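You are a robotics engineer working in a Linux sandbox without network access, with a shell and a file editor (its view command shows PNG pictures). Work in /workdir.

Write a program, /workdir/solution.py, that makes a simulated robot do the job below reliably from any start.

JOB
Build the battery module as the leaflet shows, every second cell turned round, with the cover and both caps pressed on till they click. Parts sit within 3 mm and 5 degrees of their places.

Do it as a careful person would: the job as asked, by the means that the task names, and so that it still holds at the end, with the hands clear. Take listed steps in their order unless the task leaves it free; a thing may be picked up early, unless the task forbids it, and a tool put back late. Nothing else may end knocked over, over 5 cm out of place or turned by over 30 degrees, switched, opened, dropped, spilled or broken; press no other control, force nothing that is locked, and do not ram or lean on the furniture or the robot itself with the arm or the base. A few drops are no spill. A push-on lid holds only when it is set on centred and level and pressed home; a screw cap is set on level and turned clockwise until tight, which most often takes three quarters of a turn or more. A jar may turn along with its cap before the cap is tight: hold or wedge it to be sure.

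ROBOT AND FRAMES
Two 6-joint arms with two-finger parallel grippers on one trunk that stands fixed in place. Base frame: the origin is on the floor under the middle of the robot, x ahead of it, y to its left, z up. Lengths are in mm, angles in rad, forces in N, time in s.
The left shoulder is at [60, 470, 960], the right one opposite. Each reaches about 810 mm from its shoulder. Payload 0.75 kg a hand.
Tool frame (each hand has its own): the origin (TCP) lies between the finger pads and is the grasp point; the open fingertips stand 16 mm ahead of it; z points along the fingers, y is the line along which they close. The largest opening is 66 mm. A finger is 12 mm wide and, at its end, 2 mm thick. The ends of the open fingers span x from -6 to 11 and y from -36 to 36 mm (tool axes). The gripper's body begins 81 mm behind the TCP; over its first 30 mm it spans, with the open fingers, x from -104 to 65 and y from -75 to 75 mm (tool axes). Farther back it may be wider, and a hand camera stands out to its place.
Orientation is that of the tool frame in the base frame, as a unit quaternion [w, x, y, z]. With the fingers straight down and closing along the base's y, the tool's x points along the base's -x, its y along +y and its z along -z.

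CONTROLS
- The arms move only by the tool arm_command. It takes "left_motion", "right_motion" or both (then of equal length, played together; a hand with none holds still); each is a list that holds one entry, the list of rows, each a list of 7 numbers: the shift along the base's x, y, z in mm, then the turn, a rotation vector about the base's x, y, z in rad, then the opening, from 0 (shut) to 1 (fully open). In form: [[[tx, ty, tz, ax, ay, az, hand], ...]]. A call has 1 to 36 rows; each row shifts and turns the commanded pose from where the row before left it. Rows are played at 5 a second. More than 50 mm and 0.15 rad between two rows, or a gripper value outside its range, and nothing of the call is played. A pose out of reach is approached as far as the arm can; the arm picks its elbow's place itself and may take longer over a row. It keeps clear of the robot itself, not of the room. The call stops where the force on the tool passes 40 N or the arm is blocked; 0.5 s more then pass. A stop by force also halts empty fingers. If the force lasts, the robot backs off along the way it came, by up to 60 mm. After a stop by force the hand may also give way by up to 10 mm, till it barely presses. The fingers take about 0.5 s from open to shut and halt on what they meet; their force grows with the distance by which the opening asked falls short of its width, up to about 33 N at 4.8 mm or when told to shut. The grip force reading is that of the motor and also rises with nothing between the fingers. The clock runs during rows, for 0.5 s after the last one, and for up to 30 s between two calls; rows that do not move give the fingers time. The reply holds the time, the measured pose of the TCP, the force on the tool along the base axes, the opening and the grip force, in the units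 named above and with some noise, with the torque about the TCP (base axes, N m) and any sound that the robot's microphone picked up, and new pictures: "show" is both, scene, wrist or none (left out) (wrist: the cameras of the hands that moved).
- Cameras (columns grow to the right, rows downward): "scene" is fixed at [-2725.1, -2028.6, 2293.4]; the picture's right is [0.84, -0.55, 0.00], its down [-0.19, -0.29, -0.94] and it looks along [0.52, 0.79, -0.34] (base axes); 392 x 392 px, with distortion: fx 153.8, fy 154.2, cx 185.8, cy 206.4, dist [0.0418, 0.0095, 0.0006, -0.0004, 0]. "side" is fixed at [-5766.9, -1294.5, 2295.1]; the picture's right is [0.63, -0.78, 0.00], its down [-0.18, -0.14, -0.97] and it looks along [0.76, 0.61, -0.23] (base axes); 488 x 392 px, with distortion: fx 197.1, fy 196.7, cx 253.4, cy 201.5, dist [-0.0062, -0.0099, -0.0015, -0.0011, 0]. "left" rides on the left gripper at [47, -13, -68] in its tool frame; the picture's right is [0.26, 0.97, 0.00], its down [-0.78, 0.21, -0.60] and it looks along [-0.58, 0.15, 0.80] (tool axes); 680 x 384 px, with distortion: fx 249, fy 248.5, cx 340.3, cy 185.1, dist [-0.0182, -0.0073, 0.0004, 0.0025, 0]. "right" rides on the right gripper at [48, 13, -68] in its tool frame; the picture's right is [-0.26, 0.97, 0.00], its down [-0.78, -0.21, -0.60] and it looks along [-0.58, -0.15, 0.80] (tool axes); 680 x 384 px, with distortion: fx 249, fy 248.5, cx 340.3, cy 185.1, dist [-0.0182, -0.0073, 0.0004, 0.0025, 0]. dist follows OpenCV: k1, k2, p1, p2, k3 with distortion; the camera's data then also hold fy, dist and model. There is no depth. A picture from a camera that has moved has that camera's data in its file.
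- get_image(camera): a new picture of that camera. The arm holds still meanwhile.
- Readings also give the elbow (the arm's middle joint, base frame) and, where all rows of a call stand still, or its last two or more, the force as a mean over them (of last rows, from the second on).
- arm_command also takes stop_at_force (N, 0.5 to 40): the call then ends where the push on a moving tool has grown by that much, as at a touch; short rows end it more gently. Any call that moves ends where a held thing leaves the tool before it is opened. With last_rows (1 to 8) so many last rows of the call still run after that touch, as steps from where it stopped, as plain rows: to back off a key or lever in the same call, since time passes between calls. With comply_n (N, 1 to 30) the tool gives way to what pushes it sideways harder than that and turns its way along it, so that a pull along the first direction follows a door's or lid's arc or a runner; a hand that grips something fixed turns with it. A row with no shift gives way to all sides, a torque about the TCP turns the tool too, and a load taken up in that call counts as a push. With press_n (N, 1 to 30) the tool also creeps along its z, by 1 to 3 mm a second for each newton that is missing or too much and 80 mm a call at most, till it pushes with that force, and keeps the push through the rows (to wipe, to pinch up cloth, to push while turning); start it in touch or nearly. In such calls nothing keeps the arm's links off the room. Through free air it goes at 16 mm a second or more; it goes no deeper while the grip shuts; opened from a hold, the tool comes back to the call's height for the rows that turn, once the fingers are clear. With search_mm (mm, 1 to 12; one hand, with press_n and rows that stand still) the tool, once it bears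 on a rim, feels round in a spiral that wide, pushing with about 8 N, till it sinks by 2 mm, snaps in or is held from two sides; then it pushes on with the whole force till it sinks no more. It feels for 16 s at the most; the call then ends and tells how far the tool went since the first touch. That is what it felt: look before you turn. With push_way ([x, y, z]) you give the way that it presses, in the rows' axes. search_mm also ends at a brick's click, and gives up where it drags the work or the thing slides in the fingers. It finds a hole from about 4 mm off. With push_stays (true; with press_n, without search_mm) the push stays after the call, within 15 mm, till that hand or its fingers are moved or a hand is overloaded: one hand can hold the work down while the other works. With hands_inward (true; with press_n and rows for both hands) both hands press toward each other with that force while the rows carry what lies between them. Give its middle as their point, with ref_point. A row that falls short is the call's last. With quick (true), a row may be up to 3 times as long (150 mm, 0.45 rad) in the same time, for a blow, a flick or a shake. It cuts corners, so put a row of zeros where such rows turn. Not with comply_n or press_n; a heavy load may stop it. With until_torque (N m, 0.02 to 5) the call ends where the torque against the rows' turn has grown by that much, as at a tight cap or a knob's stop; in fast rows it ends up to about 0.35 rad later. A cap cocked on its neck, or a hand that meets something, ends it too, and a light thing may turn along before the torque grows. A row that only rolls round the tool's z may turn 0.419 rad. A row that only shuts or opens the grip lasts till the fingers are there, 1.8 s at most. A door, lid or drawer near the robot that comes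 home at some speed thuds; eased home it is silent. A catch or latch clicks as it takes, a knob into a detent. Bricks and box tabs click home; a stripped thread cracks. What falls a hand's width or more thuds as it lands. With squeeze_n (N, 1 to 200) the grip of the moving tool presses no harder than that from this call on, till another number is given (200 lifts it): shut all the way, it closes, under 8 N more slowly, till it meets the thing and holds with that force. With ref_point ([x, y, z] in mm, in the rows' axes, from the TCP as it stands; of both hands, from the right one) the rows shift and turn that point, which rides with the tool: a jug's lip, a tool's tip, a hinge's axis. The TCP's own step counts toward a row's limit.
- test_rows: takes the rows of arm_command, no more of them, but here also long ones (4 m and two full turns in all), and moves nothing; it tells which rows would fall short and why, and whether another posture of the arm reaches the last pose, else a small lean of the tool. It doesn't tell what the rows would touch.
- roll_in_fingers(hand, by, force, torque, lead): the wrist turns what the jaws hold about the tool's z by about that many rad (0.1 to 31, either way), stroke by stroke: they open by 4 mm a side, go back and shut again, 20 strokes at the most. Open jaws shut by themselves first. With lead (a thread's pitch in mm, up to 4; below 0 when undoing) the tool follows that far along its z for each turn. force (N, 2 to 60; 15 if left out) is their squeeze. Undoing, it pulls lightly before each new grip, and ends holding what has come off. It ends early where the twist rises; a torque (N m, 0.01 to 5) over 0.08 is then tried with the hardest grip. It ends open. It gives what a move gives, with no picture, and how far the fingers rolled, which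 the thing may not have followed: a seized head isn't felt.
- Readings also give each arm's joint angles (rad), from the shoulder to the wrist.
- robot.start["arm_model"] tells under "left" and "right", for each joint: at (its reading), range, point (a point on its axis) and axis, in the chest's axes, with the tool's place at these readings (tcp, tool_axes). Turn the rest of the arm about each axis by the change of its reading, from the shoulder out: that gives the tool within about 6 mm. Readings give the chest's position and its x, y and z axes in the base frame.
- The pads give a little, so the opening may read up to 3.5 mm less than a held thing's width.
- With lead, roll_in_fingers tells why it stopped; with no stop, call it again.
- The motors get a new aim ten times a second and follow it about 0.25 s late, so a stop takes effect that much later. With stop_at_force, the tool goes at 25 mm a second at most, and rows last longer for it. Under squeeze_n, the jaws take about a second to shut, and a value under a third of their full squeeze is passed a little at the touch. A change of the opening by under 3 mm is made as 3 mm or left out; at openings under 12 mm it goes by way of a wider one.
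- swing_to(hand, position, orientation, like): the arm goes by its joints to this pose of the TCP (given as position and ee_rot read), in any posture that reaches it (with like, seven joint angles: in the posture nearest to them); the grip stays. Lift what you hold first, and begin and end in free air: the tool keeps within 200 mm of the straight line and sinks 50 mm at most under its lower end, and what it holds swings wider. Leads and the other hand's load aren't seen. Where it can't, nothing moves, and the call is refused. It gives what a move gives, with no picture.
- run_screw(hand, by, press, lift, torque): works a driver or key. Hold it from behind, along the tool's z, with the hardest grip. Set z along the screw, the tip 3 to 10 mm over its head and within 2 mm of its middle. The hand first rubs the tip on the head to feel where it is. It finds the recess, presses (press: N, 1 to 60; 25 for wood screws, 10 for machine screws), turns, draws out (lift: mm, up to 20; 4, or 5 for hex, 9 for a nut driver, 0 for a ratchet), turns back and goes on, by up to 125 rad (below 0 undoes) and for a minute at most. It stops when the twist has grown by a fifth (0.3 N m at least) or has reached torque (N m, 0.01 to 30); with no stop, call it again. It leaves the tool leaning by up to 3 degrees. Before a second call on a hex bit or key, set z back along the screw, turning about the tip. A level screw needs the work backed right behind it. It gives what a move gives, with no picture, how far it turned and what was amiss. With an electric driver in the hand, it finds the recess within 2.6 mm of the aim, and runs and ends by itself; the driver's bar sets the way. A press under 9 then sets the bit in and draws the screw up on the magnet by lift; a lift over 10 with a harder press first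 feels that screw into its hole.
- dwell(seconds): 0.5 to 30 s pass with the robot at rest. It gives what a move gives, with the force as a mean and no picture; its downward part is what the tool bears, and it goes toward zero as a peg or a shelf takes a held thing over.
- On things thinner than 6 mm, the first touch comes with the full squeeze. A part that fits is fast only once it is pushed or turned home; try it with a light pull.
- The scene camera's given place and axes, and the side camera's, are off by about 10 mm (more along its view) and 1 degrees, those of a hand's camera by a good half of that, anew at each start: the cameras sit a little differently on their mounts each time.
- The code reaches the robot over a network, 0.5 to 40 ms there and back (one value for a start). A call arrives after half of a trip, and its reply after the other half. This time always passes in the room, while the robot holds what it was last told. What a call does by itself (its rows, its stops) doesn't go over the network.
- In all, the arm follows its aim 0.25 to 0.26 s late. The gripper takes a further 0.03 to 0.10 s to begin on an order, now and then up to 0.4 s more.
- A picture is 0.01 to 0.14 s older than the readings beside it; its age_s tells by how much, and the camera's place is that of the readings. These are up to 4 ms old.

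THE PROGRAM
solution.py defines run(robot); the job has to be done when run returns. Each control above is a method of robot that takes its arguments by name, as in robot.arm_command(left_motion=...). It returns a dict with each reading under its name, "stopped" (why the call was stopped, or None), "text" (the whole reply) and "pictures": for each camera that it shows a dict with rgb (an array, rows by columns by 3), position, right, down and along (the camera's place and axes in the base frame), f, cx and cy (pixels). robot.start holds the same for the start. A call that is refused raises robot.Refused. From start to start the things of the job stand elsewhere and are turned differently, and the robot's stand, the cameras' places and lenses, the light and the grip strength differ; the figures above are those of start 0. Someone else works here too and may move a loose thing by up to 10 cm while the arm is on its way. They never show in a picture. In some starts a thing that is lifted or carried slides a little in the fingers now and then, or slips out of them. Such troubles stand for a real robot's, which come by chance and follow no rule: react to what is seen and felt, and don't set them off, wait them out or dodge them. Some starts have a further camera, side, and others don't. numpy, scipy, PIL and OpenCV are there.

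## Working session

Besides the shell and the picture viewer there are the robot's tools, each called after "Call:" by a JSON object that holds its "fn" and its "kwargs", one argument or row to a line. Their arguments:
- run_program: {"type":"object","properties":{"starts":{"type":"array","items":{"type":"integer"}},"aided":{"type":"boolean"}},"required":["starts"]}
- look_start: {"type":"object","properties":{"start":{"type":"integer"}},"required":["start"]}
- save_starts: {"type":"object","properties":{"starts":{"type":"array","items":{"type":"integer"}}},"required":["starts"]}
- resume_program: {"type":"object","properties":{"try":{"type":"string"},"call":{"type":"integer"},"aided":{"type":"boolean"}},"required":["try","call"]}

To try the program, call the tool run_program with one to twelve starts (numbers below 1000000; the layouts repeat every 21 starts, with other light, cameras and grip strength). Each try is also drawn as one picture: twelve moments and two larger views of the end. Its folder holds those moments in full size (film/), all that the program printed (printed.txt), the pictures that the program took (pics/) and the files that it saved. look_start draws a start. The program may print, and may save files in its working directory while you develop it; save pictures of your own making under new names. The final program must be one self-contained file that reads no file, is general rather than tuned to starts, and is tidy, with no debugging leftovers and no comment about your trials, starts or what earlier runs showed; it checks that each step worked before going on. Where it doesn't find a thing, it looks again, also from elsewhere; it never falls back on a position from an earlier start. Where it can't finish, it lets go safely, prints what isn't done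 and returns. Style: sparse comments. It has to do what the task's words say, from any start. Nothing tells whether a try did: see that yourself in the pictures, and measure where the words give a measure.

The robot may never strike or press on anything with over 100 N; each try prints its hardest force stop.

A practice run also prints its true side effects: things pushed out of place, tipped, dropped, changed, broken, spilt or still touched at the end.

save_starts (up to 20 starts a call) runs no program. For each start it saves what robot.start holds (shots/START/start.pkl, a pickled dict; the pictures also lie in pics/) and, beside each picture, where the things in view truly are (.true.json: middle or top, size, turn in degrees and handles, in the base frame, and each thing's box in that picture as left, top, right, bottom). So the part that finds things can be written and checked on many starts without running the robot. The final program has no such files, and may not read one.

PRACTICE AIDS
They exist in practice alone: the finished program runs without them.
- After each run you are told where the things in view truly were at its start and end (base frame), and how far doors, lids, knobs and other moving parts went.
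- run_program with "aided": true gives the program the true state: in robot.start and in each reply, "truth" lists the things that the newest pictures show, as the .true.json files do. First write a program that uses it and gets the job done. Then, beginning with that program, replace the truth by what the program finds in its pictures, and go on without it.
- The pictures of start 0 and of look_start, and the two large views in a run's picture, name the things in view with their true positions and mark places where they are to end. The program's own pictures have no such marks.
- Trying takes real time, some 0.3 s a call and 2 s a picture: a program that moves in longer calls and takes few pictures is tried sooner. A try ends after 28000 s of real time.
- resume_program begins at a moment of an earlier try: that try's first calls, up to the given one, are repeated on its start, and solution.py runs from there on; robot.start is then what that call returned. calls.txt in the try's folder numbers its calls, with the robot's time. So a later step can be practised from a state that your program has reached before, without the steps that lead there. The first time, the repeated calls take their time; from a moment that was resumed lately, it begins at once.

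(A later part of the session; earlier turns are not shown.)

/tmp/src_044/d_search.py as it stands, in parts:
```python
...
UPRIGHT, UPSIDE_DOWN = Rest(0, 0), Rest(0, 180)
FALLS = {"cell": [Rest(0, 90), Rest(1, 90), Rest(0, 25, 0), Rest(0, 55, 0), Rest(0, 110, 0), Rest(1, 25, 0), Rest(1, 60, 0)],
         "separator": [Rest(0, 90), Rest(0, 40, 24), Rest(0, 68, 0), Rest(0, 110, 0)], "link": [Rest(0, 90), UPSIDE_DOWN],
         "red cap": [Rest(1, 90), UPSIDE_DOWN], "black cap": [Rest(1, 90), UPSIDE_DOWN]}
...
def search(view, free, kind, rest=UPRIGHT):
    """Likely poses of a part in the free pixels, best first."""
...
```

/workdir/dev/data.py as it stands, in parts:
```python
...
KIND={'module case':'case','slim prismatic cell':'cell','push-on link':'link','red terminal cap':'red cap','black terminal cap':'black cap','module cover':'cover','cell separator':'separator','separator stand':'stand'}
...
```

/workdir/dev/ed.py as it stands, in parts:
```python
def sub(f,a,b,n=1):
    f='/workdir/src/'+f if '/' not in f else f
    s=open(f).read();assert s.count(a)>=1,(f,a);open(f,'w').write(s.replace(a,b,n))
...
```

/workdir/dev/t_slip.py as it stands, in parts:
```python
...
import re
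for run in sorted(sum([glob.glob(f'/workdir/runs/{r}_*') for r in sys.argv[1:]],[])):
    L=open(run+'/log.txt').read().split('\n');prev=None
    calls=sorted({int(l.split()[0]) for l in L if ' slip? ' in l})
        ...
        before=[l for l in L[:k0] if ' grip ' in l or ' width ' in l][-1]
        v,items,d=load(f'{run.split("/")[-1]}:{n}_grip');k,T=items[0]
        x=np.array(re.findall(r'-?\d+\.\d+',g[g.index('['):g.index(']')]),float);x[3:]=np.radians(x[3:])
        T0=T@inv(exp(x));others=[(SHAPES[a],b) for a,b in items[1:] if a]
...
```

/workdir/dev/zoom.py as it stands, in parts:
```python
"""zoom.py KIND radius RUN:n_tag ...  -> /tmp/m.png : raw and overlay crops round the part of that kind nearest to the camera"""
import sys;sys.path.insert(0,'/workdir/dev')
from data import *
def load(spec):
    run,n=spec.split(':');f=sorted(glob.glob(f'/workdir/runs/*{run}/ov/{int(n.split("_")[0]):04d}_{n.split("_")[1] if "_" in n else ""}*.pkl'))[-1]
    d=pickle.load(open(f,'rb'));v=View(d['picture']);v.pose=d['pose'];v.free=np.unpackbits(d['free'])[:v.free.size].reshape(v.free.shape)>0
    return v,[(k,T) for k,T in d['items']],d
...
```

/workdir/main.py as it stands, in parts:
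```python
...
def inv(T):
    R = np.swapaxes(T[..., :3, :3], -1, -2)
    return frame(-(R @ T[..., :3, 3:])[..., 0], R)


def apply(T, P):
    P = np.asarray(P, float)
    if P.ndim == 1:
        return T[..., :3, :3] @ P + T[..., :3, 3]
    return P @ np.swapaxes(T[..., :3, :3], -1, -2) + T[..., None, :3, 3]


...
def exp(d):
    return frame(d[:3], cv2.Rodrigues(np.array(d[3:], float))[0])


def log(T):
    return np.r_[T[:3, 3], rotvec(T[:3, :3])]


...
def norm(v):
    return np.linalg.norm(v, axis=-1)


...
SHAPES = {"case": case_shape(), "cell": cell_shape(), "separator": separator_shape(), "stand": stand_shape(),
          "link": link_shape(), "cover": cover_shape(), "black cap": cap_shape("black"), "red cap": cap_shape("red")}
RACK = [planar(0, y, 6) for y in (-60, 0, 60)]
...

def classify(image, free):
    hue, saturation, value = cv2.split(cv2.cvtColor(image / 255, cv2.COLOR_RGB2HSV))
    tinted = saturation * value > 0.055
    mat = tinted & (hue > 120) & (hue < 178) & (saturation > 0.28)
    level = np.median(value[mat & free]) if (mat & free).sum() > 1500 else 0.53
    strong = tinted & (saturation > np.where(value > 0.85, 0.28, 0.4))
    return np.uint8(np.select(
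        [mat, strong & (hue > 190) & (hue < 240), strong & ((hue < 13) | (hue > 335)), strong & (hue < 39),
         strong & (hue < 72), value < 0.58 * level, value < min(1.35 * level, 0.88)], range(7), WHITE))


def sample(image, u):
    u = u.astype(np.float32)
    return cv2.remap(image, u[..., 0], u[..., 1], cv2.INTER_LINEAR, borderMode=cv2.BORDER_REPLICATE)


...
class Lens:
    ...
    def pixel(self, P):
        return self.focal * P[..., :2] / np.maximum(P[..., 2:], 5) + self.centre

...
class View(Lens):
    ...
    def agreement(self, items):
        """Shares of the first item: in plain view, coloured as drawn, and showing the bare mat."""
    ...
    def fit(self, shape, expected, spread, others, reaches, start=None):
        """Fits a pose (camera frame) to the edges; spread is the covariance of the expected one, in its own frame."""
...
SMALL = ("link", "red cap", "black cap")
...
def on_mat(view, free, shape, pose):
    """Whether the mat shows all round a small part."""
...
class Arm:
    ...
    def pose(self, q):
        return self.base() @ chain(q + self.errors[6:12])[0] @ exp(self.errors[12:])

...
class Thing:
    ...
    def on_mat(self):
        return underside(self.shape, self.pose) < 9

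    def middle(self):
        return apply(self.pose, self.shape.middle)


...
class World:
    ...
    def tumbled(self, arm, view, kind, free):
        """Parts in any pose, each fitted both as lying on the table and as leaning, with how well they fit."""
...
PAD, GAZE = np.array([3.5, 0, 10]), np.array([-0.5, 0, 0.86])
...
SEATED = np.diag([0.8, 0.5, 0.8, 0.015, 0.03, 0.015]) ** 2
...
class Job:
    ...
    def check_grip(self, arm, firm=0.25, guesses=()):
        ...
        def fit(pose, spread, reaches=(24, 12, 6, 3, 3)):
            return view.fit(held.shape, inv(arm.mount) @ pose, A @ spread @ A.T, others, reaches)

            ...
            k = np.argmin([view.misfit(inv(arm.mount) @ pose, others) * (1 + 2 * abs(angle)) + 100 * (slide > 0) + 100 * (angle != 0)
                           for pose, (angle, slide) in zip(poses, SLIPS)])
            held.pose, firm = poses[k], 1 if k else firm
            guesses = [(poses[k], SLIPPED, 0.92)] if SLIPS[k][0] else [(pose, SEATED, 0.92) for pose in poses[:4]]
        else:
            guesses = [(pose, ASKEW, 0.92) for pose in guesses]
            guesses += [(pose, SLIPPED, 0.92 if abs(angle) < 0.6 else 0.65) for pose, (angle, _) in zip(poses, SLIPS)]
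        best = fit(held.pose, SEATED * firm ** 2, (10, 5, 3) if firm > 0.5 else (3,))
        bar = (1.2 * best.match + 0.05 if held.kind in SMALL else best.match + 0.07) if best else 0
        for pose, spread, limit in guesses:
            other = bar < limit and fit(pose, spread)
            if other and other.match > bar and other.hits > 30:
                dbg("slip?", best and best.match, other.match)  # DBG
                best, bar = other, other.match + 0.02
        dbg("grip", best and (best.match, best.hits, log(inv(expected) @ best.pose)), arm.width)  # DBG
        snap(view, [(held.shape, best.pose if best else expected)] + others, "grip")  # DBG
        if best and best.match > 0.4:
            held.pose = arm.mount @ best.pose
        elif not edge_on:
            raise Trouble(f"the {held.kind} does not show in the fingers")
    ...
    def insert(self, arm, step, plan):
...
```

```bash
cd /workdir/dev; cat > /tmp/t2.py <<'E'
import sys;sys.path.insert(0,'/workdir/dev')
from zoom import *
import re,main
from main import SEATED,PAD
for run in sorted(sum([glob.glob(f'/workdir/runs/{r}_*') for r in ('041','043','044')],[])):
    L=open(run+'/log.txt').read().split('\n')
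    for i,l in enumerate(L):
        if ' grip ' not in l or '[' not in l: continue
        before=[x for x in L[:i] if ' grip ' in x or ' width ' in x][-1]
        if 'width' not in before: continue
        n=int(l.split()[0])
        try: v,items,d=load(f'{run.split("/")[-1]}:{n}_grip')
        except Exception: continue
        k,T=items[0]
        if 'cap' not in k and k!='link': continue
        x=np.array(re.findall(r'-?\d+\.\d+',l[l.index('['):l.index(']')]),float);x[3:]=np.radians(x[3:])
        T0=T@inv(exp(x));others=[(SHAPES[a],b) for a,b in items[1:] if a]
        c=[t for t in d['truth'] if KIND.get(t['name'])==k]
        if not c: continue
        mid0=apply(d['pose']@T0,SHAPES[k].middle);m=min(c,key=lambda t:norm(t['centre']-mid0))
        if abs((m.get('tilt') or 0))>5 or 'cap' not in k: continue
        s=''
        for reaches in ((10,5,3),(5,3,3),(3,3)):
            f=v.fit(SHAPES[k],T0,np.diag([.8,.8,.8,.025,.025,.015])**2,others,reaches)
            if f:
                e=log(inv(T0)@f.pose);s+=' | %.2f/%3d %4.1f %4.1f %4.1f  %.1f°'%(f.match,f.hits,*(apply(inv(T0)@f.pose,SHAPES[k].middle)-SHAPES[k].middle),np.degrees(norm(e[3:5])))
        print(run[-5:],n,k[:3],s,'true',m.get('tilt'))
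E
python3 /tmp/t2.py; grep -h " gate 6 " ../runs/04[34]_*/log.txt | awk '{for(i=1;i<=NF;i++) if($i=="|"){c++; if(c%2==0) printf "%s ", $(i-1)}}'
```

```text
rt126 587 red  | 0.98/113  0.1 -0.1  0.4  0.2° | 0.98/112  0.1 -0.1  0.4  0.2° | 0.98/112  0.0 -0.1  0.4  0.2° true 0
rt127 656 bla  | 1.00/ 89  0.2 -0.1  0.0  0.8° | 1.00/ 89  0.2 -0.1  0.0  0.8° | 1.00/ 92  0.2 -0.1  0.0  0.9° true 1
rt127 692 red  | 0.95/111  0.1 -0.0  0.1  0.7° | 0.95/108  0.1 -0.0  0.1  0.7° | 0.95/109  0.2 -0.0  0.0  0.6° true 1
rt127 706 red  | 1.00/ 90  0.1 -0.0  0.5  0.1° | 1.00/ 89  0.1 -0.0  0.5  0.1° | 1.00/ 90  0.1 -0.0  0.5  0.1° true 0
rt128 352 bla  | 0.95/ 88 -0.4 -0.1  1.2  0.3° | 0.94/ 84 -0.4 -0.1  1.2  0.3° | 0.94/ 86 -0.4 -0.1  1.2  0.2° true 0
rt128 387 red  | 0.98/101  0.3  0.0 -0.1  0.5° | 0.98/101  0.2  0.0 -0.1  0.5° | 0.98/100  0.2  0.0 -0.1  0.5° true 0
rt129 478 bla  | 0.91/ 96  0.4  0.1  0.5  0.7° | 0.91/102  0.4  0.1  0.6  0.5° | 0.92/103  0.4  0.1  0.6  0.5° true 0
rt129 609 red  | 0.98/120 -0.4  0.0 -0.2  0.1° | 0.97/119 -0.4  0.0 -0.2  0.1° | 0.97/127 -0.4  0.0 -0.2  0.1° true 0
rt129 652 red  | 0.99/117 -0.8 -0.2 -0.4  0.4° | 0.99/118 -0.8 -0.2 -0.4  0.4° | 0.99/117 -0.8 -0.2 -0.4  0.3° true 0
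rt130 422 bla  | 0.97/ 90 -0.5  0.1  0.6  0.7° | 0.98/ 92 -0.5  0.1  0.6  0.8° | 0.97/ 91 -0.5  0.1  0.6  0.7° true 0
rt130 435 bla  | 0.97/ 90 -0.2  0.1  0.6  0.8° | 0.97/ 89 -0.2  0.1  0.6  0.8° | 0.97/ 88 -0.2  0.1  0.6  0.8° true 0
rt130 469 red  | 0.84/114  0.4  0.4  0.6  0.6° | 0.85/118  0.4  0.4  0.6  0.6° | 0.81/103  0.5  0.4  0.6  0.6° true 0
rt131 355 bla  | 0.96/162  0.3 -0.1  0.9  0.6° | 0.97/164  0.3 -0.1  0.9  0.6° | 0.98/161  0.3 -0.1  0.9  0.5° true 0
rt132 550 bla  | 1.00/125 -0.2  0.1  0.5  0.1° | 1.00/125 -0.2  0.1  0.5  0.1° | 1.00/125 -0.2  0.1  0.5  0.1° true 1
rt132 946 red  | 0.90/142 -0.0  0.1  0.7  0.2° | 0.88/140 -0.1  0.1  0.7  0.2° | 0.89/140 -0.1  0.1  0.7  0.2° true 0
rt133 479 bla  | 0.84/ 77  0.1  0.1 -0.1  0.3° | 0.83/ 80  0.1  0.1 -0.1  0.3° | 0.83/ 78  0.1  0.1 -0.1  0.4° true 0
rt133 525 red  | 0.87/ 97 -0.5  0.1  0.0  0.3° | 0.85/ 93 -0.5  0.1  0.0  0.3° | 0.86/ 93 -0.5  0.1  0.0  0.3° true 0
t1003 618 bla  | 1.00/ 99  0.3  0.1 -0.1  0.4° | 1.00/ 99  0.3  0.1 -0.1  0.4° | 1.00/ 99  0.3  0.1 -0.1  0.4° true 1
t1003 662 red  | 0.85/103  0.1  0.2  0.1  0.2° | 0.84/ 99  0.1  0.2  0.1  0.1° | 0.84/ 99  0.1  0.2  0.1  0.2° true 1
t1005 646 bla  | 1.00/ 95  0.4  0.1  0.3  0.3° | 1.00/ 95  0.4  0.1  0.3  0.3° | 1.00/ 95  0.4  0.1  0.3  0.3° true 1
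t1005 686 red  | 0.89/103  0.3  0.1  0.3  0.6° | 0.89/104  0.3  0.1  0.3  0.6° | 0.89/ 99  0.3  0.1  0.3  0.4° true 1
t2016 396 bla  | 1.00/103 -0.0 -0.0  0.4  0.5° | 1.00/103 -0.0 -0.0  0.4  0.5° | 1.00/ 97  0.1  0.0  0.4  0.4° true 0
t2016 431 red  | 0.92/ 90 -0.2  0.0  0.6  0.4° | 0.92/ 86 -0.1  0.1  0.6  0.3° | 0.93/ 89 -0.2  0.1  0.6  0.4° true 1
t2016 448 red  | 0.99/ 93 -0.1 -0.1  0.3  0.6° | 0.98/ 91 -0.1 -0.1  0.3  0.6° | 0.97/ 91 -0.1 -0.1  0.3  0.7° true 0
t2017 420 bla  | 0.91/ 86  0.2  0.1 -0.1  0.1° | 0.91/ 90  0.2  0.1 -0.1  0.1° | 0.92/ 89  0.2  0.1 -0.1  0.1° true 0
t2017 467 red  | 0.95/103  0.1  0.1  0.1  0.2° | 0.93/102  0.1  0.1  0.1  0.2° | 0.94/103  0.1  0.1  0.1  0.2° true 0
t2017 482 red  | 0.92/ 83  0.9 -0.1  0.7  0.3° | 0.92/ 84  0.9 -0.1  0.7  0.3° | 0.91/ 77  0.9 -0.1  0.7  0.4° true 0
t2018 403 bla  | 0.99/104 -0.1  0.1  0.6  0.1° | 0.99/102 -0.1  0.1  0.6  0.1° | 0.99/104 -0.1  0.1  0.6  0.1° true 0
t2018 433 red  | 0.86/110  0.2  0.1  0.3  0.1° | 0.85/107  0.2  0.1  0.3  0.1° | 0.85/108  0.2  0.1  0.3  0.1° true 0
t2019 424 bla  | 0.68/ 76  0.5  0.2  0.3  0.4° | 0.67/ 75  0.5  0.2  0.3  0.4° | 0.67/ 74  0.5  0.2  0.3  0.4° true 0
t2019 512 red  | 0.95/103 -0.1  0.1 -0.3  0.1° | 0.95/103 -0.1  0.1 -0.3  0.1° | 0.96/105 -0.1  0.1 -0.3  0.1° true 0
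t2019 529 red  | 0.98/117 -0.0  0.1  0.2  0.1° | 0.98/119 -0.0  0.1  0.2  0.1° | 0.98/115 -0.0  0.1  0.2  0.1° true 0
t2020 392 bla  | 0.93/ 85  0.1  0.1  0.6  0.2° | 0.92/ 86  0.0  0.1  0.6  0.3° | 0.93/ 87  0.0  0.1  0.6  0.2° true 0
t2020 426 red  | 0.77/ 86  0.5  0.1  0.5  0.5° | 0.79/ 90  0.3  0.1  0.5  0.6° | 0.80/ 88  0.4  0.1  0.5  0.6° true 1
t2021 392 bla  | 0.99/100  0.3  0.0  0.6  0.1° | 0.99/101  0.3  0.0  0.6  0.1° | 0.99/100  0.3  0.0  0.6  0.1° true 0
t2021 428 red  | 0.96/104  0.2  0.0  0.9  0.3° | 0.96/104  0.2  0.0  0.9  0.3° | 0.96/105  0.2  0.0  0.9  0.3° true 0
t2021 444 red  | 0.98/ 94  0.6 -0.2 -0.1  0.2° | 0.99/ 94  0.6 -0.2 -0.1  0.2° | 0.98/ 96  0.6 -0.2 -0.1  0.2° true 0
t2026 429 bla  | 1.00/ 99  0.3  0.0  0.3  0.4° | 1.00/ 99  0.3  0.0  0.3  0.4° | 1.00/ 99  0.3  0.0  0.3  0.3° true 1
t2026 540 bla  | 0.99/ 81  0.4 -0.0  0.7  0.3° | 0.99/ 79  0.4 -0.0  0.7  0.3° | 0.99/ 79  0.4 -0.0  0.7  0.3° true 0
t2026 572 red  | 0.94/104  0.3  0.1  0.0  0.4° | 0.92/106  0.3  0.1  0.0  0.4° | 0.92/105  0.3  0.1  0.0  0.4° true 1
t2026 586 red  | 0.96/ 92  0.2 -0.1  0.3  0.5° | 0.96/ 92  0.2 -0.1  0.3  0.5° | 0.96/ 91  0.2 -0.1  0.3  0.5° true 0
t2034 429 bla  | 1.00/105  0.1  0.1  0.5  0.1° | 1.00/106  0.1  0.1  0.5  0.1° | 1.00/106  0.1  0.1  0.5  0.2° true 0
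t2034 463 red  | 0.76/ 76  0.7  0.1  0.5  0.1° | 0.77/ 78  0.7  0.1  0.5  0.2° | 0.77/ 79  0.7  0.1  0.5  0.1° true 0
-1.6 -3.3 -0.9 -1.3 -3.6 -5.3 -0.1 1.9 0.6 -0.2 -1.9 -1.0 -1.5 -0.7 -4.0 -4.3 -4.4 -0.8 -3.7 -2.7 -4.5 -4.3 -1.3 -1.4 0.8 -1.9 -0.3 -1.5 -0.1 -0.3 0.0 -5.0 -4.8 -4.2 -3.2 -2.3 -2.0 -3.7 -1.2 0.1 -1.3 -1.2 -1.4 -1.1 -1.4 -1.0 -1.2 -1.0 -0.7 -1.3 -1.0 -1.8 -1.0 -0.9 -4.6 -4.7 -4.4 -5.1 
```

```bash
cd /workdir; cat src/e_arm.py
```

```text
# ---------------------------------------------------------------- arms

OPEN = 66.0
STIFFNESS = np.array([43.0, 265.0, 227.0, 90.0, 75.0, 90.0])
PLAYS = np.array([(-2.5, 0, -1.5, -3, -3.8, -3), (2.5, 0, 11.5, 3, 2.5, 3)]) * 1e-3
SAG = np.array([0, 0, 1.3, 11, 15, 0]) * 1e-3  # rad for each N m of weight
JITTER = np.array([1.3, 2.2, 2.5, 5.0, 5.0, 4.0]) * 1e-3
STRENGTH, RESERVE = 17.3, 1.0  # the torque, in N m, up to which the shoulder rises readily, and what more it may
SUBSETS = [np.flatnonzero(bits) for bits in itertools.product((0, 1), repeat=6)][1:]


def stairs(before, path, dragging):
    """Postures, and whether each is a stair.

    With the arm nearly straight, the friction of shoulder and elbow turning against each other
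    reads as a collision. There they take turns, the rising one first unless the table is to bear the load.
    """
    for q in path:
        d = q - before
        if min(q[2], before[2]) < (1.2 if dragging else 0.95) and d[1] * d[2] < 0 and min(abs(d[1]), abs(d[2])) > 3e-4:
            half, waiting = before + d / 2, 1 + int((d[2] > 0) != dragging)
            half[[waiting, 3 - waiting]] = before[waiting], q[3 - waiting]
            half[4] -= (half[1] + half[2] - before[1] - before[2] - (d[1] + d[2]) / 2) * np.cos(q[3])
            yield half, True
            yield q, True
        else:
            yield q, False
        before = q


class Arm:
    """One arm: its calibration, and joint-level control that allows for sag and friction."""

    def __init__(self, robot, side):
        self.robot, self.side = robot, side
        self.errors = np.zeros(18)  # base pose, joint offsets, tool pose
        self.opening, self.strength = 1.0, STRENGTH
        self.learnt = np.zeros((2, 6))
        self.take(robot.start)
        self.aim, self.lost = self.q.copy(), True
        self.held, self.snaps = None, 0
        view = View(robot.start["pictures"][side])
        self.told_mount = inv(self.read) @ view.read
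        self.mount, self.mount_match = view.find_mount(self.told_mount, self.width)

    def take(self, reply):
        side = self.side
        q = np.array(reply[side + "_joint angles"])[[0, 1, 3, 4, 5, 6]] * SIGN[side]
        w, x, y, z = reply[side + "_ee_rot"]
        self.read = frame(reply[side + "_position"], Rotation.from_quat([x, y, z, w]).as_matrix())
        T, axes, points = chain(q)  # the tool's position is read more finely than the joints
        J = np.vstack([np.cross(axes, T[:3, 3] - points).T / 160, axes.T])
        r = np.r_[(self.read[:3, 3] - SHOULDER[side] - T[:3, 3]) / 160, rotvec(self.read[:3, :3] @ T[:3, :3].T)]
        self.q = q + np.linalg.solve(J.T @ J + np.eye(6), J.T @ r)
        self.width = reply[side + "_width"]
        self.force = np.array(reply.get(side + "_mean force", reply[side + "_wrist_force"]))
        self.reply = reply

    def call(self, control, **arguments):
        try:
            self.take(getattr(self.robot, control)(**arguments))
        except self.robot.Refused as refusal:
            raise Trouble(str(refusal)) from refusal
        self.snaps += "snap" in self.reply["text"]

    def base(self):
        return shifted(exp(self.errors[:6]), SHOULDER[self.side])

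    def pose(self, q):
        return self.base() @ chain(q + self.errors[6:12])[0] @ exp(self.errors[12:])

    def forearm(self, q):
        q = q + self.errors[6:12]
        return self.base() @ frame(chain(q)[2][..., 3, :], turn(2, q[..., 0]) @ turn(1, q[..., 1] + q[..., 2]))

    def joints(self, T):
        return inverse(inv(self.base()) @ T @ inv(exp(self.errors[12:]))) - self.errors[6:12]

    def tool(self):
        return self.pose(self.q)

    def view(self):
        view = View(self.reply["pictures"][self.side])
        view.free &= view.outside_fingers(self.mount, self.width)
        view.q = inverse(frame(self.read[:3, 3] - SHOULDER[self.side], (view.read @ inv(self.told_mount))[:3, :3]))
        return view

    def jacobian(self, q, point):
        _, axes, points = chain(q + self.errors[6:12])
        base = self.base()
        axes = axes @ base[:3, :3].T
        return np.vstack([np.cross(axes, point - apply(base, points)).T, axes.T])

    def weight(self):
        return self.held.weight if self.held else 0.0

    def overload(self, q, weight):
        """How much more torque it takes to raise the shoulder with this weight in the hand than there is."""
        return np.maximum(shoulder_torque(q, weight)[1] - self.strength, 0) * (weight > 0)

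    def borne(self, q, dragging):
        """The weight that the arm bears; when dragging, the table bears what is too much for the shoulder."""
        empty, each = shoulder_torque(q, 0)[1], shoulder_torque(q, 1)[1] - shoulder_torque(q, 0)[1]
        return np.clip((self.strength - 0.5 - empty) / each, 0, self.weight()) if dragging else self.weight()

    def lag(self, q, way, dragging=False):
        """How far each joint is off its command while it moves the given way (1, -1, or 0 for at ease)."""
        weight = self.borne(q, dragging)
        sag = self.jacobian(q, self.pose(q)[:3, 3])[2] * -1e-3 * (weight + 3) * SAG
        edges = PLAYS + sag + np.outer((-0.33, 0.33), np.abs(sag))
        edges[:, 1] = np.array(shoulder_torque(q, weight)) / STIFFNESS[1]
        forward, backward = edges + self.learnt
        return forward * (1 + way) / 2 + backward * (1 - way) / 2

    def play(self, aims, rest=1, look=False):
        """Commands these joint angles one after the other, a row each or more."""
        rows, before = [], self.aim
        for aim in aims:
            for n in itertools.count(1):
                T = chain(np.linspace(before, aim, n + 1))[0]
                steps = [np.r_[b[:3, 3] - a[:3, 3], rotvec(b[:3, :3] @ a[:3, :3].T)] for a, b in zip(T, T[1:])]
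                if all(norm(s[:3]) < 48 and norm(s[3:]) < 0.145 for s in steps):
                    break
            rows += zip(steps, np.linspace(before, aim, n + 1)[1:])
            before = aim
        rows += [(np.zeros(6), before)] * rest
        for i in range(0, len(rows), 36):
            part = rows[i:i + 36]
            motion = [[[float(v) for v in step] + [float(self.opening)] for step, _ in part]]
            show = "wrist" if look and i + 36 >= len(rows) else "none"
            TRACE["aims"] = self.side, self.weight(), self.learnt.copy(), self.q, self.aim, np.array([a for _, a in part])  # DBG
            self.call("arm_command", show=show, **{self.side + "_motion": motion})
            self.aim = part[-1][1]
            if self.reply["stopped"] or "out of reach" in self.reply["text"]:
                self.aim, self.lost = self.q - np.clip(0, self.lag(self.q, 1), self.lag(self.q, -1)), True
                return False
        return True

    def swing(self, q):
        """Goes by the joints to an absolute command."""
        aim = q - self.lag(q, 0)
        T = shifted(chain(aim)[0], SHOULDER[self.side])
        x, y, z, w = Rotation.from_matrix(T[:3, :3]).as_quat().tolist()
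        like = np.insert(aim * SIGN[self.side], 2, 0).tolist()
        self.call("swing_to", hand=self.side, position=T[:3, 3].tolist(), orientation=[w, x, y, z], like=like)
        self.aim, self.lost = aim, bool(self.reply["stopped"])

    def anchor(self):
        """Commands the present posture afresh, since shifts add up to a drift and a stop resets the command."""
        with suppress(Trouble):
            self.swing(self.q)

    def follow(self, path, learn=0.0, rest=0, look=False, dragging=False):
        """Runs along a list of joint angles, leading each joint by its friction, and eases off at the end."""
        if self.lost:
            self.anchor()
        aims, at, last = [], self.q, np.zeros(6)
        for q, stair in stairs(self.q, np.minimum(path, HIGH), dragging):
            way = np.sign(q - at) * (np.abs(q - at) > 3e-4)
            at, last = np.where(way, q, at), np.where(way, way, last)
            lead = np.where((way == 0) & stair & [0, 1, 1, 0, 0, 0], -0.3 * last, last)
            aims += [at - self.lag(q, lead, dragging)] * (3 if stair else 1)
        aims += aims[-1:] * 2 + [at - self.lag(at, 0, dragging)]
        if np.abs(at - self.q).max() < 0.04:
            aims = np.where(last == 0, self.aim, aims)
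        start = self.q
        done = self.play(aims, rest, look)
        needed = shoulder_torque(self.q, self.weight())[1]
        if self.weight() and not dragging and self.q[1] > at[1] + 0.02 and 0 < self.strength - needed < 2:
            self.strength = max(needed - 0.6, STRENGTH - 2.5)
            dbg("weak", self.strength)  # DBG
        elif done and learn and not self.lost:
            miss = np.clip(self.q - at, -0.012, 0.012)
            change = np.where(np.abs(self.q - start) < 5e-4, miss - 1e-3 * last, learn * miss)
            for j in np.flatnonzero(last):
                self.learnt[int(last[j] < 0), j] += change[j]
            self.learnt = np.clip(self.learnt, -0.015, 0.015)
        return done

    def glide(self, legs, speed=40.0, dragging=False, **options):
        """Runs along legs of joint angles, easing into and out of each; speed is in mm a row."""
        path = []
        for leg in legs:
            change = np.diff(leg, axis=0)
            spare = np.maximum(self.strength + 1.2 - shoulder_torque(leg[1:], self.borne(leg[1:], dragging))[1], 0.8)
            steps = np.max([norm(np.diff(self.pose(leg)[:, :3, 3], axis=0)), 330 * np.abs(change).max(1),
                            -100 * speed * change[:, 1] / spare], 0)
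            s = np.r_[0, np.cumsum(steps)]
            if s[-1] > 0.5:
                u = np.linspace(0, 1, int(1.4 * s[-1] / speed) + 3)[1:]
                u = s[-1] * (0.4 * u + 0.3 - 0.3 * np.cos(np.pi * u))
                path += list(np.transpose([np.interp(u, s, q) for q in leg.T]))
        return self.follow(path or [self.q], dragging=dragging, **options)

    def dip(self, depth):
        """Lowers the hand by the shoulder alone, which keeps it from straying sideways."""
        angle = -depth / self.jacobian(self.q, self.tool()[:3, 3])[2, 1]
        return self.follow([self.q + angle * s * np.eye(6)[1] for s in (1 / 3, 2 / 3, 1)])

    def lean(self, q, tip, force):
        """Bears straight down with this force on what the tip touched in the posture q, and resists its sliding."""
        point = apply(self.pose(q), tip)
        J = self.jacobian(q, point)
        slid = np.clip((apply(self.tool(), tip) - point) * (1, 1, 0), -5, 5)
        aim = q - self.lag(q, 0) - J[2] * force * 1e-3 / STIFFNESS - np.linalg.solve(J, np.r_[1.5 * slid, 0, 0, 0]) * (force > 0)
        return self.play(np.linspace(self.aim, aim, 5)[1:], 4)

    def grip(self, width, rows=4, look=False):
        self.opening = np.clip(width / OPEN, 0, 1)
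        return self.play([], rows, look)

    def holds(self):
        return self.width > max(self.held.width - 5, 0.6)

    def error(self, goal, held):
        return log(inv(goal) @ self.tool() @ held)

    def settle(self, goal, held, tolerance, tries=10):
        """Nudges single joints till the frame held (in the tool) lies at the goal within the tolerance."""
        tolerance = np.array(tolerance, float)
        for _ in range(tries):
            e = self.error(goal, held) / tolerance
            if np.abs(e).max() < 1:
                return True
            J = np.kron(np.eye(2), goal[:3, :3].T) @ self.jacobian(self.q, goal[:3, 3]) / tolerance[:, None]
            best, weak = (e @ e, None), self.overload(self.q, self.weight()) > RESERVE
            for use in SUBSETS:
                A = J[:, use]
                step = -np.linalg.solve(A.T @ A + 300 * np.eye(len(use)), A.T @ e)
                cost = ((e + A @ step) ** 2).sum() + 0.3 * ((A * JITTER[use]) ** 2).sum() + 300 * step @ step
                step = np.bincount(use, step, 6)
                if cost < best[0] and np.abs(step).max() > 5e-4 and not (weak and step[1] < 0):
                    best = cost, step
            if best[1] is None or not self.follow([self.q + best[1]], learn=0.4):
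                break
        return np.abs(self.error(goal, held) / tolerance).max() < 1
```

```bash
cd /workdir/dev; cat t_caps.py | head -40; cat > /tmp/e1.py <<'E'
import sys;sys.path.insert(0,'/workdir/dev')
from ed import *
sub('c_vision.py',"[mat, strong & (hue > 190)","[mat & (value > 0.42 * level), strong & (hue > 190)")
sub('i_job.py',"""        bar = (1.2 * best.match + 0.05 if held.kind in SMALL else best.match + 0.07) if best else 0
""","""        small = held.kind in SMALL
        bar = (1.2 * best.match + 0.05 if small else best.match + 0.07) if best else 0
        fewest = max(30, 1.3 * best.hits if best and small else 0)
        if small and firm < 0.5 and best and best.match < 0.85:  # a busy background would lead it astray
            best = best._replace(pose=inv(arm.mount) @ held.pose)
""")
sub('i_job.py',"other.hits > 30:","other.hits > fewest:")
E
python3 /tmp/e1.py; git -C /workdir status 2>/dev/null | head -2; cp /workdir/main.py /tmp/main_044.py; (time python3 t_caps.py) 2>&1 | tail -8; python3 build.py; (time python3 t_caps.py) 2>&1 | tail -8
```

```text
from zoom import *
import time
def terms(v,items,low,high):
    area=np.s_[low[1]:high[1],low[0]:high[0]]
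    depth,index,faces=v.draw(items,low,high);own=faces[index,0]==0
    small=lambda a:cv2.resize(np.float32(a),(high-low).tolist(),interpolation=cv2.INTER_AREA)
    N=faces[index,2:]
    X=cv2.GaussianBlur(small(np.dstack([own,N*own[...,None]])),(0,0),0.8)
    X=np.dstack([X,cv2.GaussianBlur(small(np.maximum(N@v.pose[2,:3],0)*own),(0,0),0.8)])
    z=np.where(own,1/np.maximum(depth,1e-6),items[0][1][2,3]+30);sg=2*2.5*v.focal[0]/items[0][1][2,3];o=np.float32(own)
    ao=np.clip(z-cv2.GaussianBlur(np.float32(z*o),(0,0),sg)/np.maximum(cv2.GaussianBlur(o,(0,0),sg),1e-3),0,2)*o
    X=np.dstack([X,cv2.GaussianBlur(small(ao),(0,0),0.8)])
    free=v.free[area]&(cv2.dilate(small(faces[index,0]>0),np.ones((3,3)))==0)
    I=v.smooth[0.6][area];hues=v.hues[area]
    suit=SUITS[items[0][0].paints[0]][hues]>0.3
    wrong=(np.abs(X[...,0]-suit)>0.75)[free].sum()/max(suit[free].sum(),1)
    core=(X[...,0]>0.99)&free
    if core.sum()<30: return wrong,1,1,1
    L=np.log(I[...,0]+5);A=X[core];r=L[core]-A@np.linalg.lstsq(A,L[core],rcond=1e-3)[0]
    w=np.float32(core);hp=lambda a:a-cv2.GaussianBlur(a*w,(0,0),2.5)/np.maximum(cv2.GaussianBlur(w,(0,0),2.5),1e-3)
    B=np.stack([hp(np.ascontiguousarray(X[...,k])) for k in range(1,6)],-1)[core];h=hp(L)[core];r2=h-B@np.linalg.lstsq(B,h,rcond=1e-3)[0]
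    return wrong,r.var()/L[core].var(),r2.var()/h.var(),r.std()
res=[]
for f,k,c,tilt,dist,_ in pickle.load(open('/tmp/caps.pkl','rb')):
    if tilt not in(0,90,180): continue
    v,items,d=load(f.split('/')[-3][4:]+':'+f.split('/')[-1][:8]) if 0 else load(f.split('/')[-3]+':'+f.split('/')[-1][:8])
    others=[(SHAPES[a],T) for a,T in items if a and a!=k];sh=SHAPES[k]
    free=v.free;cands=[(q,p) for rest in [UPRIGHT]+FALLS[k] for q,p in search(v,free,k,rest)[:3] if norm(apply(p,sh.middle)-c)<25]
    if not cands: continue
    m=apply(max(cands,key=lambda a:a[0])[1],sh.middle);row=[]
    win=v.window(sh,inv(v.pose)@planar(*m[:2],TABLE),12)
    if win is None: continue
    for rest,yaw in [(UPRIGHT,0),(UPSIDE_DOWN,0)]+[(Rest(1,90),a) for a in np.arange(8)*np.pi/4]:
        pose=planar(*m[:2],0,yaw)@rest_pose(k,rest)
        lim=np.linalg.inv(Thing(k,pose,np.minimum(ON_TABLE,[8,8,8,.15,.15,.35])+NOISE.diagonal()**.5).prior)
        fit=v.fit(sh,inv(v.pose)@pose,lim,others,(12,6,3,3) if dist<200 else (6,3,3))
        if fit is None: continue
        row.append((rest.degrees,fit.match,*terms(v,[(sh,fit.pose)]+others,*win),np.arctan2(*(v.pose@fit.pose)[1::-1,2])))
    res.append((f.split('/')[-3][-3:]+':'+f.split('/')[-1][:4],k,tilt,dist,np.array(row)))
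pickle.dump(res,open('/tmp/capres.pkl','wb'))

real	0m21.979s
user	0m24.945s
sys	0m0.680s

real	0m22.437s
user	0m25.130s
sys	0m1.058s
```

```bash
cd /workdir/dev; cat > t_caps2.py <<'E'
from zoom import *
import main,collections
src=open('/workdir/main.py').read()
def run(thr):
    ns={};i=src.index('def classify');exec(src[i:src.index('def sample')].replace('0.42 * level','%f * level'%thr),main.__dict__)
    res=collections.Counter()
    for f,k,c,tilt,dist,_ in pickle.load(open('/tmp/caps.pkl','rb')):
        if tilt not in(0,90,180) or k!='black cap': continue
        v,items,d=load(f.split('/')[-3]+':'+f.split('/')[-1][:8])
        others=[(SHAPES[a],T) for a,T in items if a and a!=k];sh=SHAPES[k]
        W=World.__new__(World);W.scene=lambda *a:others
        found=[(q,t) for q,t in W.tumbled(None,v,k,v.free) if on_mat(v,v.free,sh,t.pose)]
        near=[t for q,t in found if norm(t.middle()-c)<25];res['false']+=len(found)-len(near)
        if not near: res['none',dist<200]+=1;continue
        got=round(np.degrees(np.arccos(np.clip(near[0].pose[2,2],-1,1)))/90)*90
        sh_,al,bare=v.agreement([(sh,near[0].start)]+others)
        res['right' if got==tilt else 'wrong',dist<200]+=1;res['alike<.75']+=al<.75
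    print(thr,dict(res))
for t in (0,0.36,0.42,0.48): run(t)
E
python3 t_caps2.py; python3 t_see.py black_cap 044_start2026:519; python3 t_survey.py 4 8 9 10 14 19 2>&1 | tail -14 | cut -c1-170
```

```text
0 {'false': 0, ('right', np.False_): 13, 'alike<.75': np.int64(10), ('right', np.True_): 8, ('none', np.True_): 3, ('none', np.False_): 1}
0.36 {'false': 0, ('right', np.False_): 13, 'alike<.75': np.int64(1), ('right', np.True_): 7, ('none', np.True_): 4, ('none', np.False_): 1}
0.42 {'false': 0, ('right', np.False_): 13, 'alike<.75': np.int64(0), ('right', np.True_): 7, ('none', np.True_): 4, ('none', np.False_): 1}
0.48 {'false': 0, ('right', np.False_): 13, 'alike<.75': np.int64(0), ('right', np.True_): 7, ('none', np.True_): 4, ('none', np.False_): 1}
044_start2026:519
  dist 132 spotted inf seen 0.00 agree [1.   0.84 0.1 ] [420.98  74.68 751.  ] [-0. -0.  1.]
    fit (np.float64(0.92), np.int64(160), array([1.  , 0.95, 0.  ]))
    measure True
  truth [(array([419.,  74., 751.]), -72.0)]
4 found 15 miss [] extra [] maxerr 1.7 rms 0.61 yaw 0.5 minseen 2.4 favour [4612, 2438, 2238, 2449, 11312] past 1 6.4s
8 found 15 miss [] extra [] maxerr 1.1 rms 0.47 yaw 0.4 minseen 1.6 favour [2018, 1907, 1608, 3136, 6289] past 1 6.0s
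9 found 15 miss [] extra [] maxerr 1.7 rms 0.58 yaw 0.5 minseen 1.8 favour [1715, 1711, 3006, 719, 1642] past 0 5.4s
10 found 15 miss [] extra [] maxerr 1.4 rms 0.51 yaw 1.0 minseen 1.8 favour [4081, 1644, 2972, 7525, 932] past 0 5.9s
14 found 15 miss [] extra [] maxerr 1.8 rms 0.62 yaw 0.6 minseen 1.6 favour [2547, 2187, 2834, 5225, 2572] past 0 5.2s
19 found 15 miss [] extra [] maxerr 1.5 rms 0.57 yaw 0.4 minseen 2.3 favour [2769, 2250, 2402, 3411, 12295] past 0 6.5s
```

```bash
cd /workdir/dev; cat ../src/d_search.py | sed -n 1,123p; cat > /tmp/t3.py <<'E'
import sys;sys.path.insert(0,'/workdir/dev')
from zoom import *
for f,k,c,tilt,dist,_ in pickle.load(open('/tmp/caps.pkl','rb')):
    if tilt not in(0,90,180): continue
    spec=f.split('/')[-3]+':'+f.split('/')[-1][:8];v,items,d=load(spec)
    others=[(SHAPES[a],T) for a,T in items if a and a!=k];sh=SHAPES[k]
    W=World.__new__(World);W.scene=lambda *a:others
    found=[(q,t) for q,t in W.tumbled(None,v,k,v.free)]
    if not [t for q,t in found if norm(t.middle()-c)<25 and on_mat(v,v.free,sh,t.pose)]:
        print(spec,k,tilt,round(dist),len(found),[(rest.degrees,round(q,2)) for rest in [UPRIGHT]+FALLS[k] for q,p in search(v,v.free,k,rest)[:3] if norm(apply(p,sh.middle)-c)<25],v.pixel(apply(inv(v.pose),c)).round())
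E
python3 /tmp/t3.py
```

```text
# ---------------------------------------------------------------- searching a picture

# Per kind: how many there are, the grid step of the search, and the hues that must be near.
KINDS = {"case": (1, 7, [ORANGE]), "rack": (1, 7, [YELLOW]), "cover": (1, 7, [RED, WHITE]), "cell": (4, 5, [BLUE]),
         "separator": (3, 4, [YELLOW]), "stand": (1, 7, [ORANGE]), "link": (3, 3, [ORANGE]),
         "red cap": (1, 3, [RED]), "black cap": (1, 3, [DARK])}
SMALL = ("link", "red cap", "black cap")
HEIGHT = {"case": 8.0, "separator": 6.0}
# How a part can come to rest: turned by degrees about an axis, and so high over the table if it leans on something.
Rest = namedtuple("Rest", "axis degrees height", defaults=[None])
UPRIGHT, UPSIDE_DOWN = Rest(0, 0), Rest(0, 180)
FALLS = {"cell": [Rest(0, 90), Rest(1, 90), Rest(0, 25, 0), Rest(0, 55, 0), Rest(0, 110, 0), Rest(1, 25, 0), Rest(1, 60, 0)],
         "separator": [Rest(0, 90), Rest(0, 40, 24), Rest(0, 68, 0), Rest(0, 110, 0)], "link": [Rest(0, 90), UPSIDE_DOWN],
         "red cap": [Rest(1, 90), UPSIDE_DOWN], "black cap": [Rest(1, 90), UPSIDE_DOWN]}
AREA = np.array([(170.0, -900.0), (1000.0, 750.0)])
BEARINGS, ELEVATIONS = 16, np.radians([30, 52, 75])


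def rest_pose(kind, rest):
    """A part's pose over the table's origin."""
    if rest == UPRIGHT:
        return planar(0, 0, TABLE + HEIGHT.get(kind, 0.0))
    shape, R = SHAPES[kind], turn(rest.axis, np.radians(rest.degrees))
    return frame(np.r_[-(R @ shape.middle)[:2], TABLE + (rest.height or 0) - (shape.vertices @ R[2]).min()], R)


def at_rest(shape, pose):
    """The pose into which a part settles when it is let go on the table."""
    axis = np.abs(pose[2, :3]).argmax()
    lean = np.cross(pose[:3, axis] * np.sign(pose[2, axis]), UP)
    R = Rotation.from_rotvec(lean / np.sinc(np.arcsin(norm(lean)) / np.pi)).as_matrix() @ pose[:3, :3]
    return frame(np.r_[(apply(pose, shape.middle) - R @ shape.middle)[:2], TABLE - (shape.vertices @ R[2]).min()], R)


def underside(shape, pose):
    """How high over the table a part's lowest point is."""
    return apply(pose, shape.vertices)[:, 2].min() - TABLE


@lru_cache(None)
def templates(kind, rest):
    """For each way of looking at a part: points on it and just beside it, and the hues that suit them."""
    shape, T = SHAPES[kind], rest_pose(kind, rest)
    middle, size = apply(T, shape.middle), norm(shape.high - shape.low)
    lens, rng = Lens(36000 / size, 36000 / size, 80, 80, 160, 160), np.random.default_rng(0)
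    rim = int(np.clip(600 / size, 4, 14))
    beside = np.where(SUITS[np.unique(shape.paints[shape.paints != PAINTS.index("pit")])].max(0) > 0.5, 0.1, 0.5)
    beside[GREEN] = 1
    hidden = 0.75 * (np.arange(8) == YELLOW) * (kind == "stand")
    points, suits = [], []
    for bearing, elevation in itertools.product(np.arange(BEARINGS) * 2 * np.pi / BEARINGS, ELEVATIONS):
        R = turn(2, bearing) @ turn(1, -np.pi / 2 - elevation)
        camera = frame(middle - 300 * R[:, 2], R)
        depth, index, faces = lens.draw([(shape, inv(camera) @ T)], (0, 0), (160, 160), 1)
        paint = faces[index, 1].astype(int)
        weight = (paint > 0) / np.sqrt(np.bincount(paint.ravel())[paint] + 200)
        inside = rng.choice(paint.size, 72, p=weight.ravel() / weight.sum())
        gap = cv2.distanceTransform(np.uint8(paint == 0), cv2.DIST_L2, 3)
        outside = rng.choice(np.flatnonzero((gap > 0.6 * rim) & (gap <= rim)), 48)
        depth = np.where(paint > 0, depth, cv2.dilate(depth, np.ones((2 * rim + 3,) * 2, np.uint8)))
        order = rng.permutation(120)
        chosen = np.r_[inside, outside][order]
        u = np.c_[chosen % 160, chosen // 160].astype(float)
        points.append(apply(camera, lens.ray(u) / depth.ravel()[chosen, None]))
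        suits.append(np.vstack([SUITS[paint.ravel()[inside]], np.tile(beside, (48, 1))])[order])
    return np.float32(points), np.float32(np.maximum(suits, hidden))


def score(view, hues, kind, rest, places, count):
    """How well the hues (8: hidden) suit a part at each of these places (x, y, yaw)."""
    points, suits = templates(kind, rest)
    suits = np.dstack([suits, np.full(suits.shape[:2], 0.42, np.float32)])
    to_camera, scores = np.float32(inv(view.pose)), []
    for part in np.array_split(np.float32(places), len(places) * count // 200000 + 1):
        d = view.pose[:2, 3] - part[:, :2]
        bearing = np.rint((np.arctan2(d[:, 1], d[:, 0]) - part[:, 2]) * BEARINGS / 2 / np.pi).astype(int) % BEARINGS
        elevation = np.arctan2(view.pose[2, 3] - TABLE - 30, norm(d))
        way = bearing * len(ELEVATIONS) + np.abs(elevation[:, None] - ELEVATIONS).argmin(1)
        T = to_camera @ np.float32(frame(np.c_[part[:, :2], np.zeros(len(part))], turn(2, part[:, 2])))
        u = np.clip(np.rint(view.pixel(apply(T, points[way, :count]))), 0, view.size - 1).astype(int)
        scores.append(suits[way[:, None], np.arange(count), hues[u[..., 1], u[..., 0]]].mean(1))
    return np.concatenate(scores)


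def search(view, free, kind, rest=UPRIGHT):
    """Likely poses of a part in the free pixels, best first."""
    shape, (_, step, needed), T = SHAPES[kind], KINDS[kind], rest_pose(kind, rest)
    hues = np.where(free, view.hues, 8)
    hues[[0, -1]] = hues[:, [0, -1]] = 8
    grid = np.stack(np.meshgrid(*(np.arange(*AREA[:, k], step) for k in (0, 1)), indexing="ij"), -1)
    P = apply(inv(view.pose), np.dstack([grid, np.full(grid.shape[:2], apply(T, shape.middle)[2])]))
    u = np.clip(np.rint(view.pixel(P)), 0, view.size - 1).astype(int)
    seen = np.where((P[..., 2] > 40) & (norm(P) < 750), hues[u[..., 1], u[..., 0]], 8)
    size = norm(np.ptp(apply(T, shape.vertices), axis=0)[:2])
    seeds = cv2.dilate(np.uint8((seen != GREEN) & (seen != 8)), np.ones((3, 3), np.uint8)) > 0
    for hue in needed + [GREEN]:
        seeds &= cv2.blur(np.float32(seen == hue), (int(size / step) + 3,) * 2) > (0.1 if hue == GREEN else 0.008)
    if not seeds.any():
        return []
    turns = 1 if rest.degrees % 180 else shape.turns
    sweep = 2 * np.pi / turns if turns else 0.1
    yaws = np.arange(-0.4, 0.41, 0.1) if kind == "case" else np.arange(0, sweep, 2.2 * step / size)
    places = np.array([np.c_[grid[seeds], np.full(seeds.sum(), yaw)] for yaw in yaws]).reshape(-1, 3)
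    places = places[np.argsort(-score(view, hues, kind, rest, places, 16))[:4000]]
    scores, found = score(view, hues, kind, rest, places, 120), []
    while len(found) < 6 and scores.max() > 0.62:
        place = places[scores.argmax()]
        for scale in (0.6, 0.3):
            near = place + np.mgrid[-2:3, -2:3, -2:3].reshape(3, -1).T * scale * np.array([step, step, 1.6 * step / size])
            fine = score(view, hues, kind, rest, near, 120)
            place = near[fine.argmax()]
        found.append((fine.max(), planar(place[0], place[1], 0, place[2] * (turns > 0)) @ T))
        scores[norm(places[:, :2] - place[:2]) < max(18, 0.3 * size)] = 0
    return sorted(found, key=lambda f: -f[0])


def on_mat(view, free, shape, pose):
    """Whether the mat shows all round a small part."""
    x, y, _ = apply(pose, shape.middle)
    u = view.pixel(apply(inv(view.pose), circle(x, y, TABLE, norm(shape.high - shape.low) / 2 + 12, 40)))
    u = np.rint(u[((u > 0) & (u < view.size - 1)).all(1)]).astype(int)
    hues = view.hues[u[:, 1], u[:, 0]][free[u[:, 1], u[:, 0]]]
    return len(hues) > 12 and (hues == GREEN).mean() > 0.68
038_start106:0207_see red cap 180 232 0 [] [437.  -6.]
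038_start106:0209_see red cap 180 233 0 [] [211. 136.]
041_start126:0550_see black cap 90 152 0 [(0, np.float32(0.97)), (90, np.float32(0.99)), (180, np.float32(0.96))] [348. 119.]
041_start127:0531_see black cap 90 152 0 [(0, np.float32(0.96)), (90, np.float32(1.0)), (90, np.float32(0.81)), (180, np.float32(0.99))] [319. 129.]
041_start129:0615_see red cap 90 151 0 [(0, np.float32(0.98)), (90, np.float32(0.99)), (180, np.float32(0.99))] [352. 119.]
041_start131:0390_see red cap 90 141 0 [(0, np.float32(0.98)), (90, np.float32(0.99)), (90, np.float32(0.69)), (180, np.float32(0.98))] [316. 107.]
041_start131:0422_see red cap 90 146 0 [(0, np.float32(0.97)), (0, np.float32(0.85)), (0, np.float32(0.75)), (90, np.float32(0.98)), (90, np.float32(0.87)), (90, np.float32(0.84)), (180, np.float32(1.0)), (180, np.float32(0.85)), (180, np.float32(0.82))] [341.  88.]
041_start132:0554_see black cap 90 223 0 [(0, np.float32(0.97)), (90, np.float32(1.0)), (180, np.float32(0.97))] [375. 119.]
041_start133:0485_see black cap 90 133 0 [(0, np.float32(0.98)), (90, np.float32(0.96)), (180, np.float32(0.98))] [345. 130.]
041_start133:0488_see black cap 90 136 0 [(0, np.float32(0.95)), (90, np.float32(1.0)), (90, np.float32(0.74)), (180, np.float32(0.98))] [344. 132.]
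041_start133:0529_see red cap 90 231 0 [(0, np.float32(0.92)), (90, np.float32(0.95)), (90, np.float32(0.78)), (180, np.float32(0.95))] [326. 169.]
041_start133:0538_see red cap 90 161 0 [(0, np.float32(0.98)), (90, np.float32(0.98)), (180, np.float32(0.96))] [342. 112.]
041_start133:0542_see red cap 90 160 0 [(0, np.float32(1.0)), (90, np.float32(0.98)), (180, np.float32(0.98))] [346. 110.]
```

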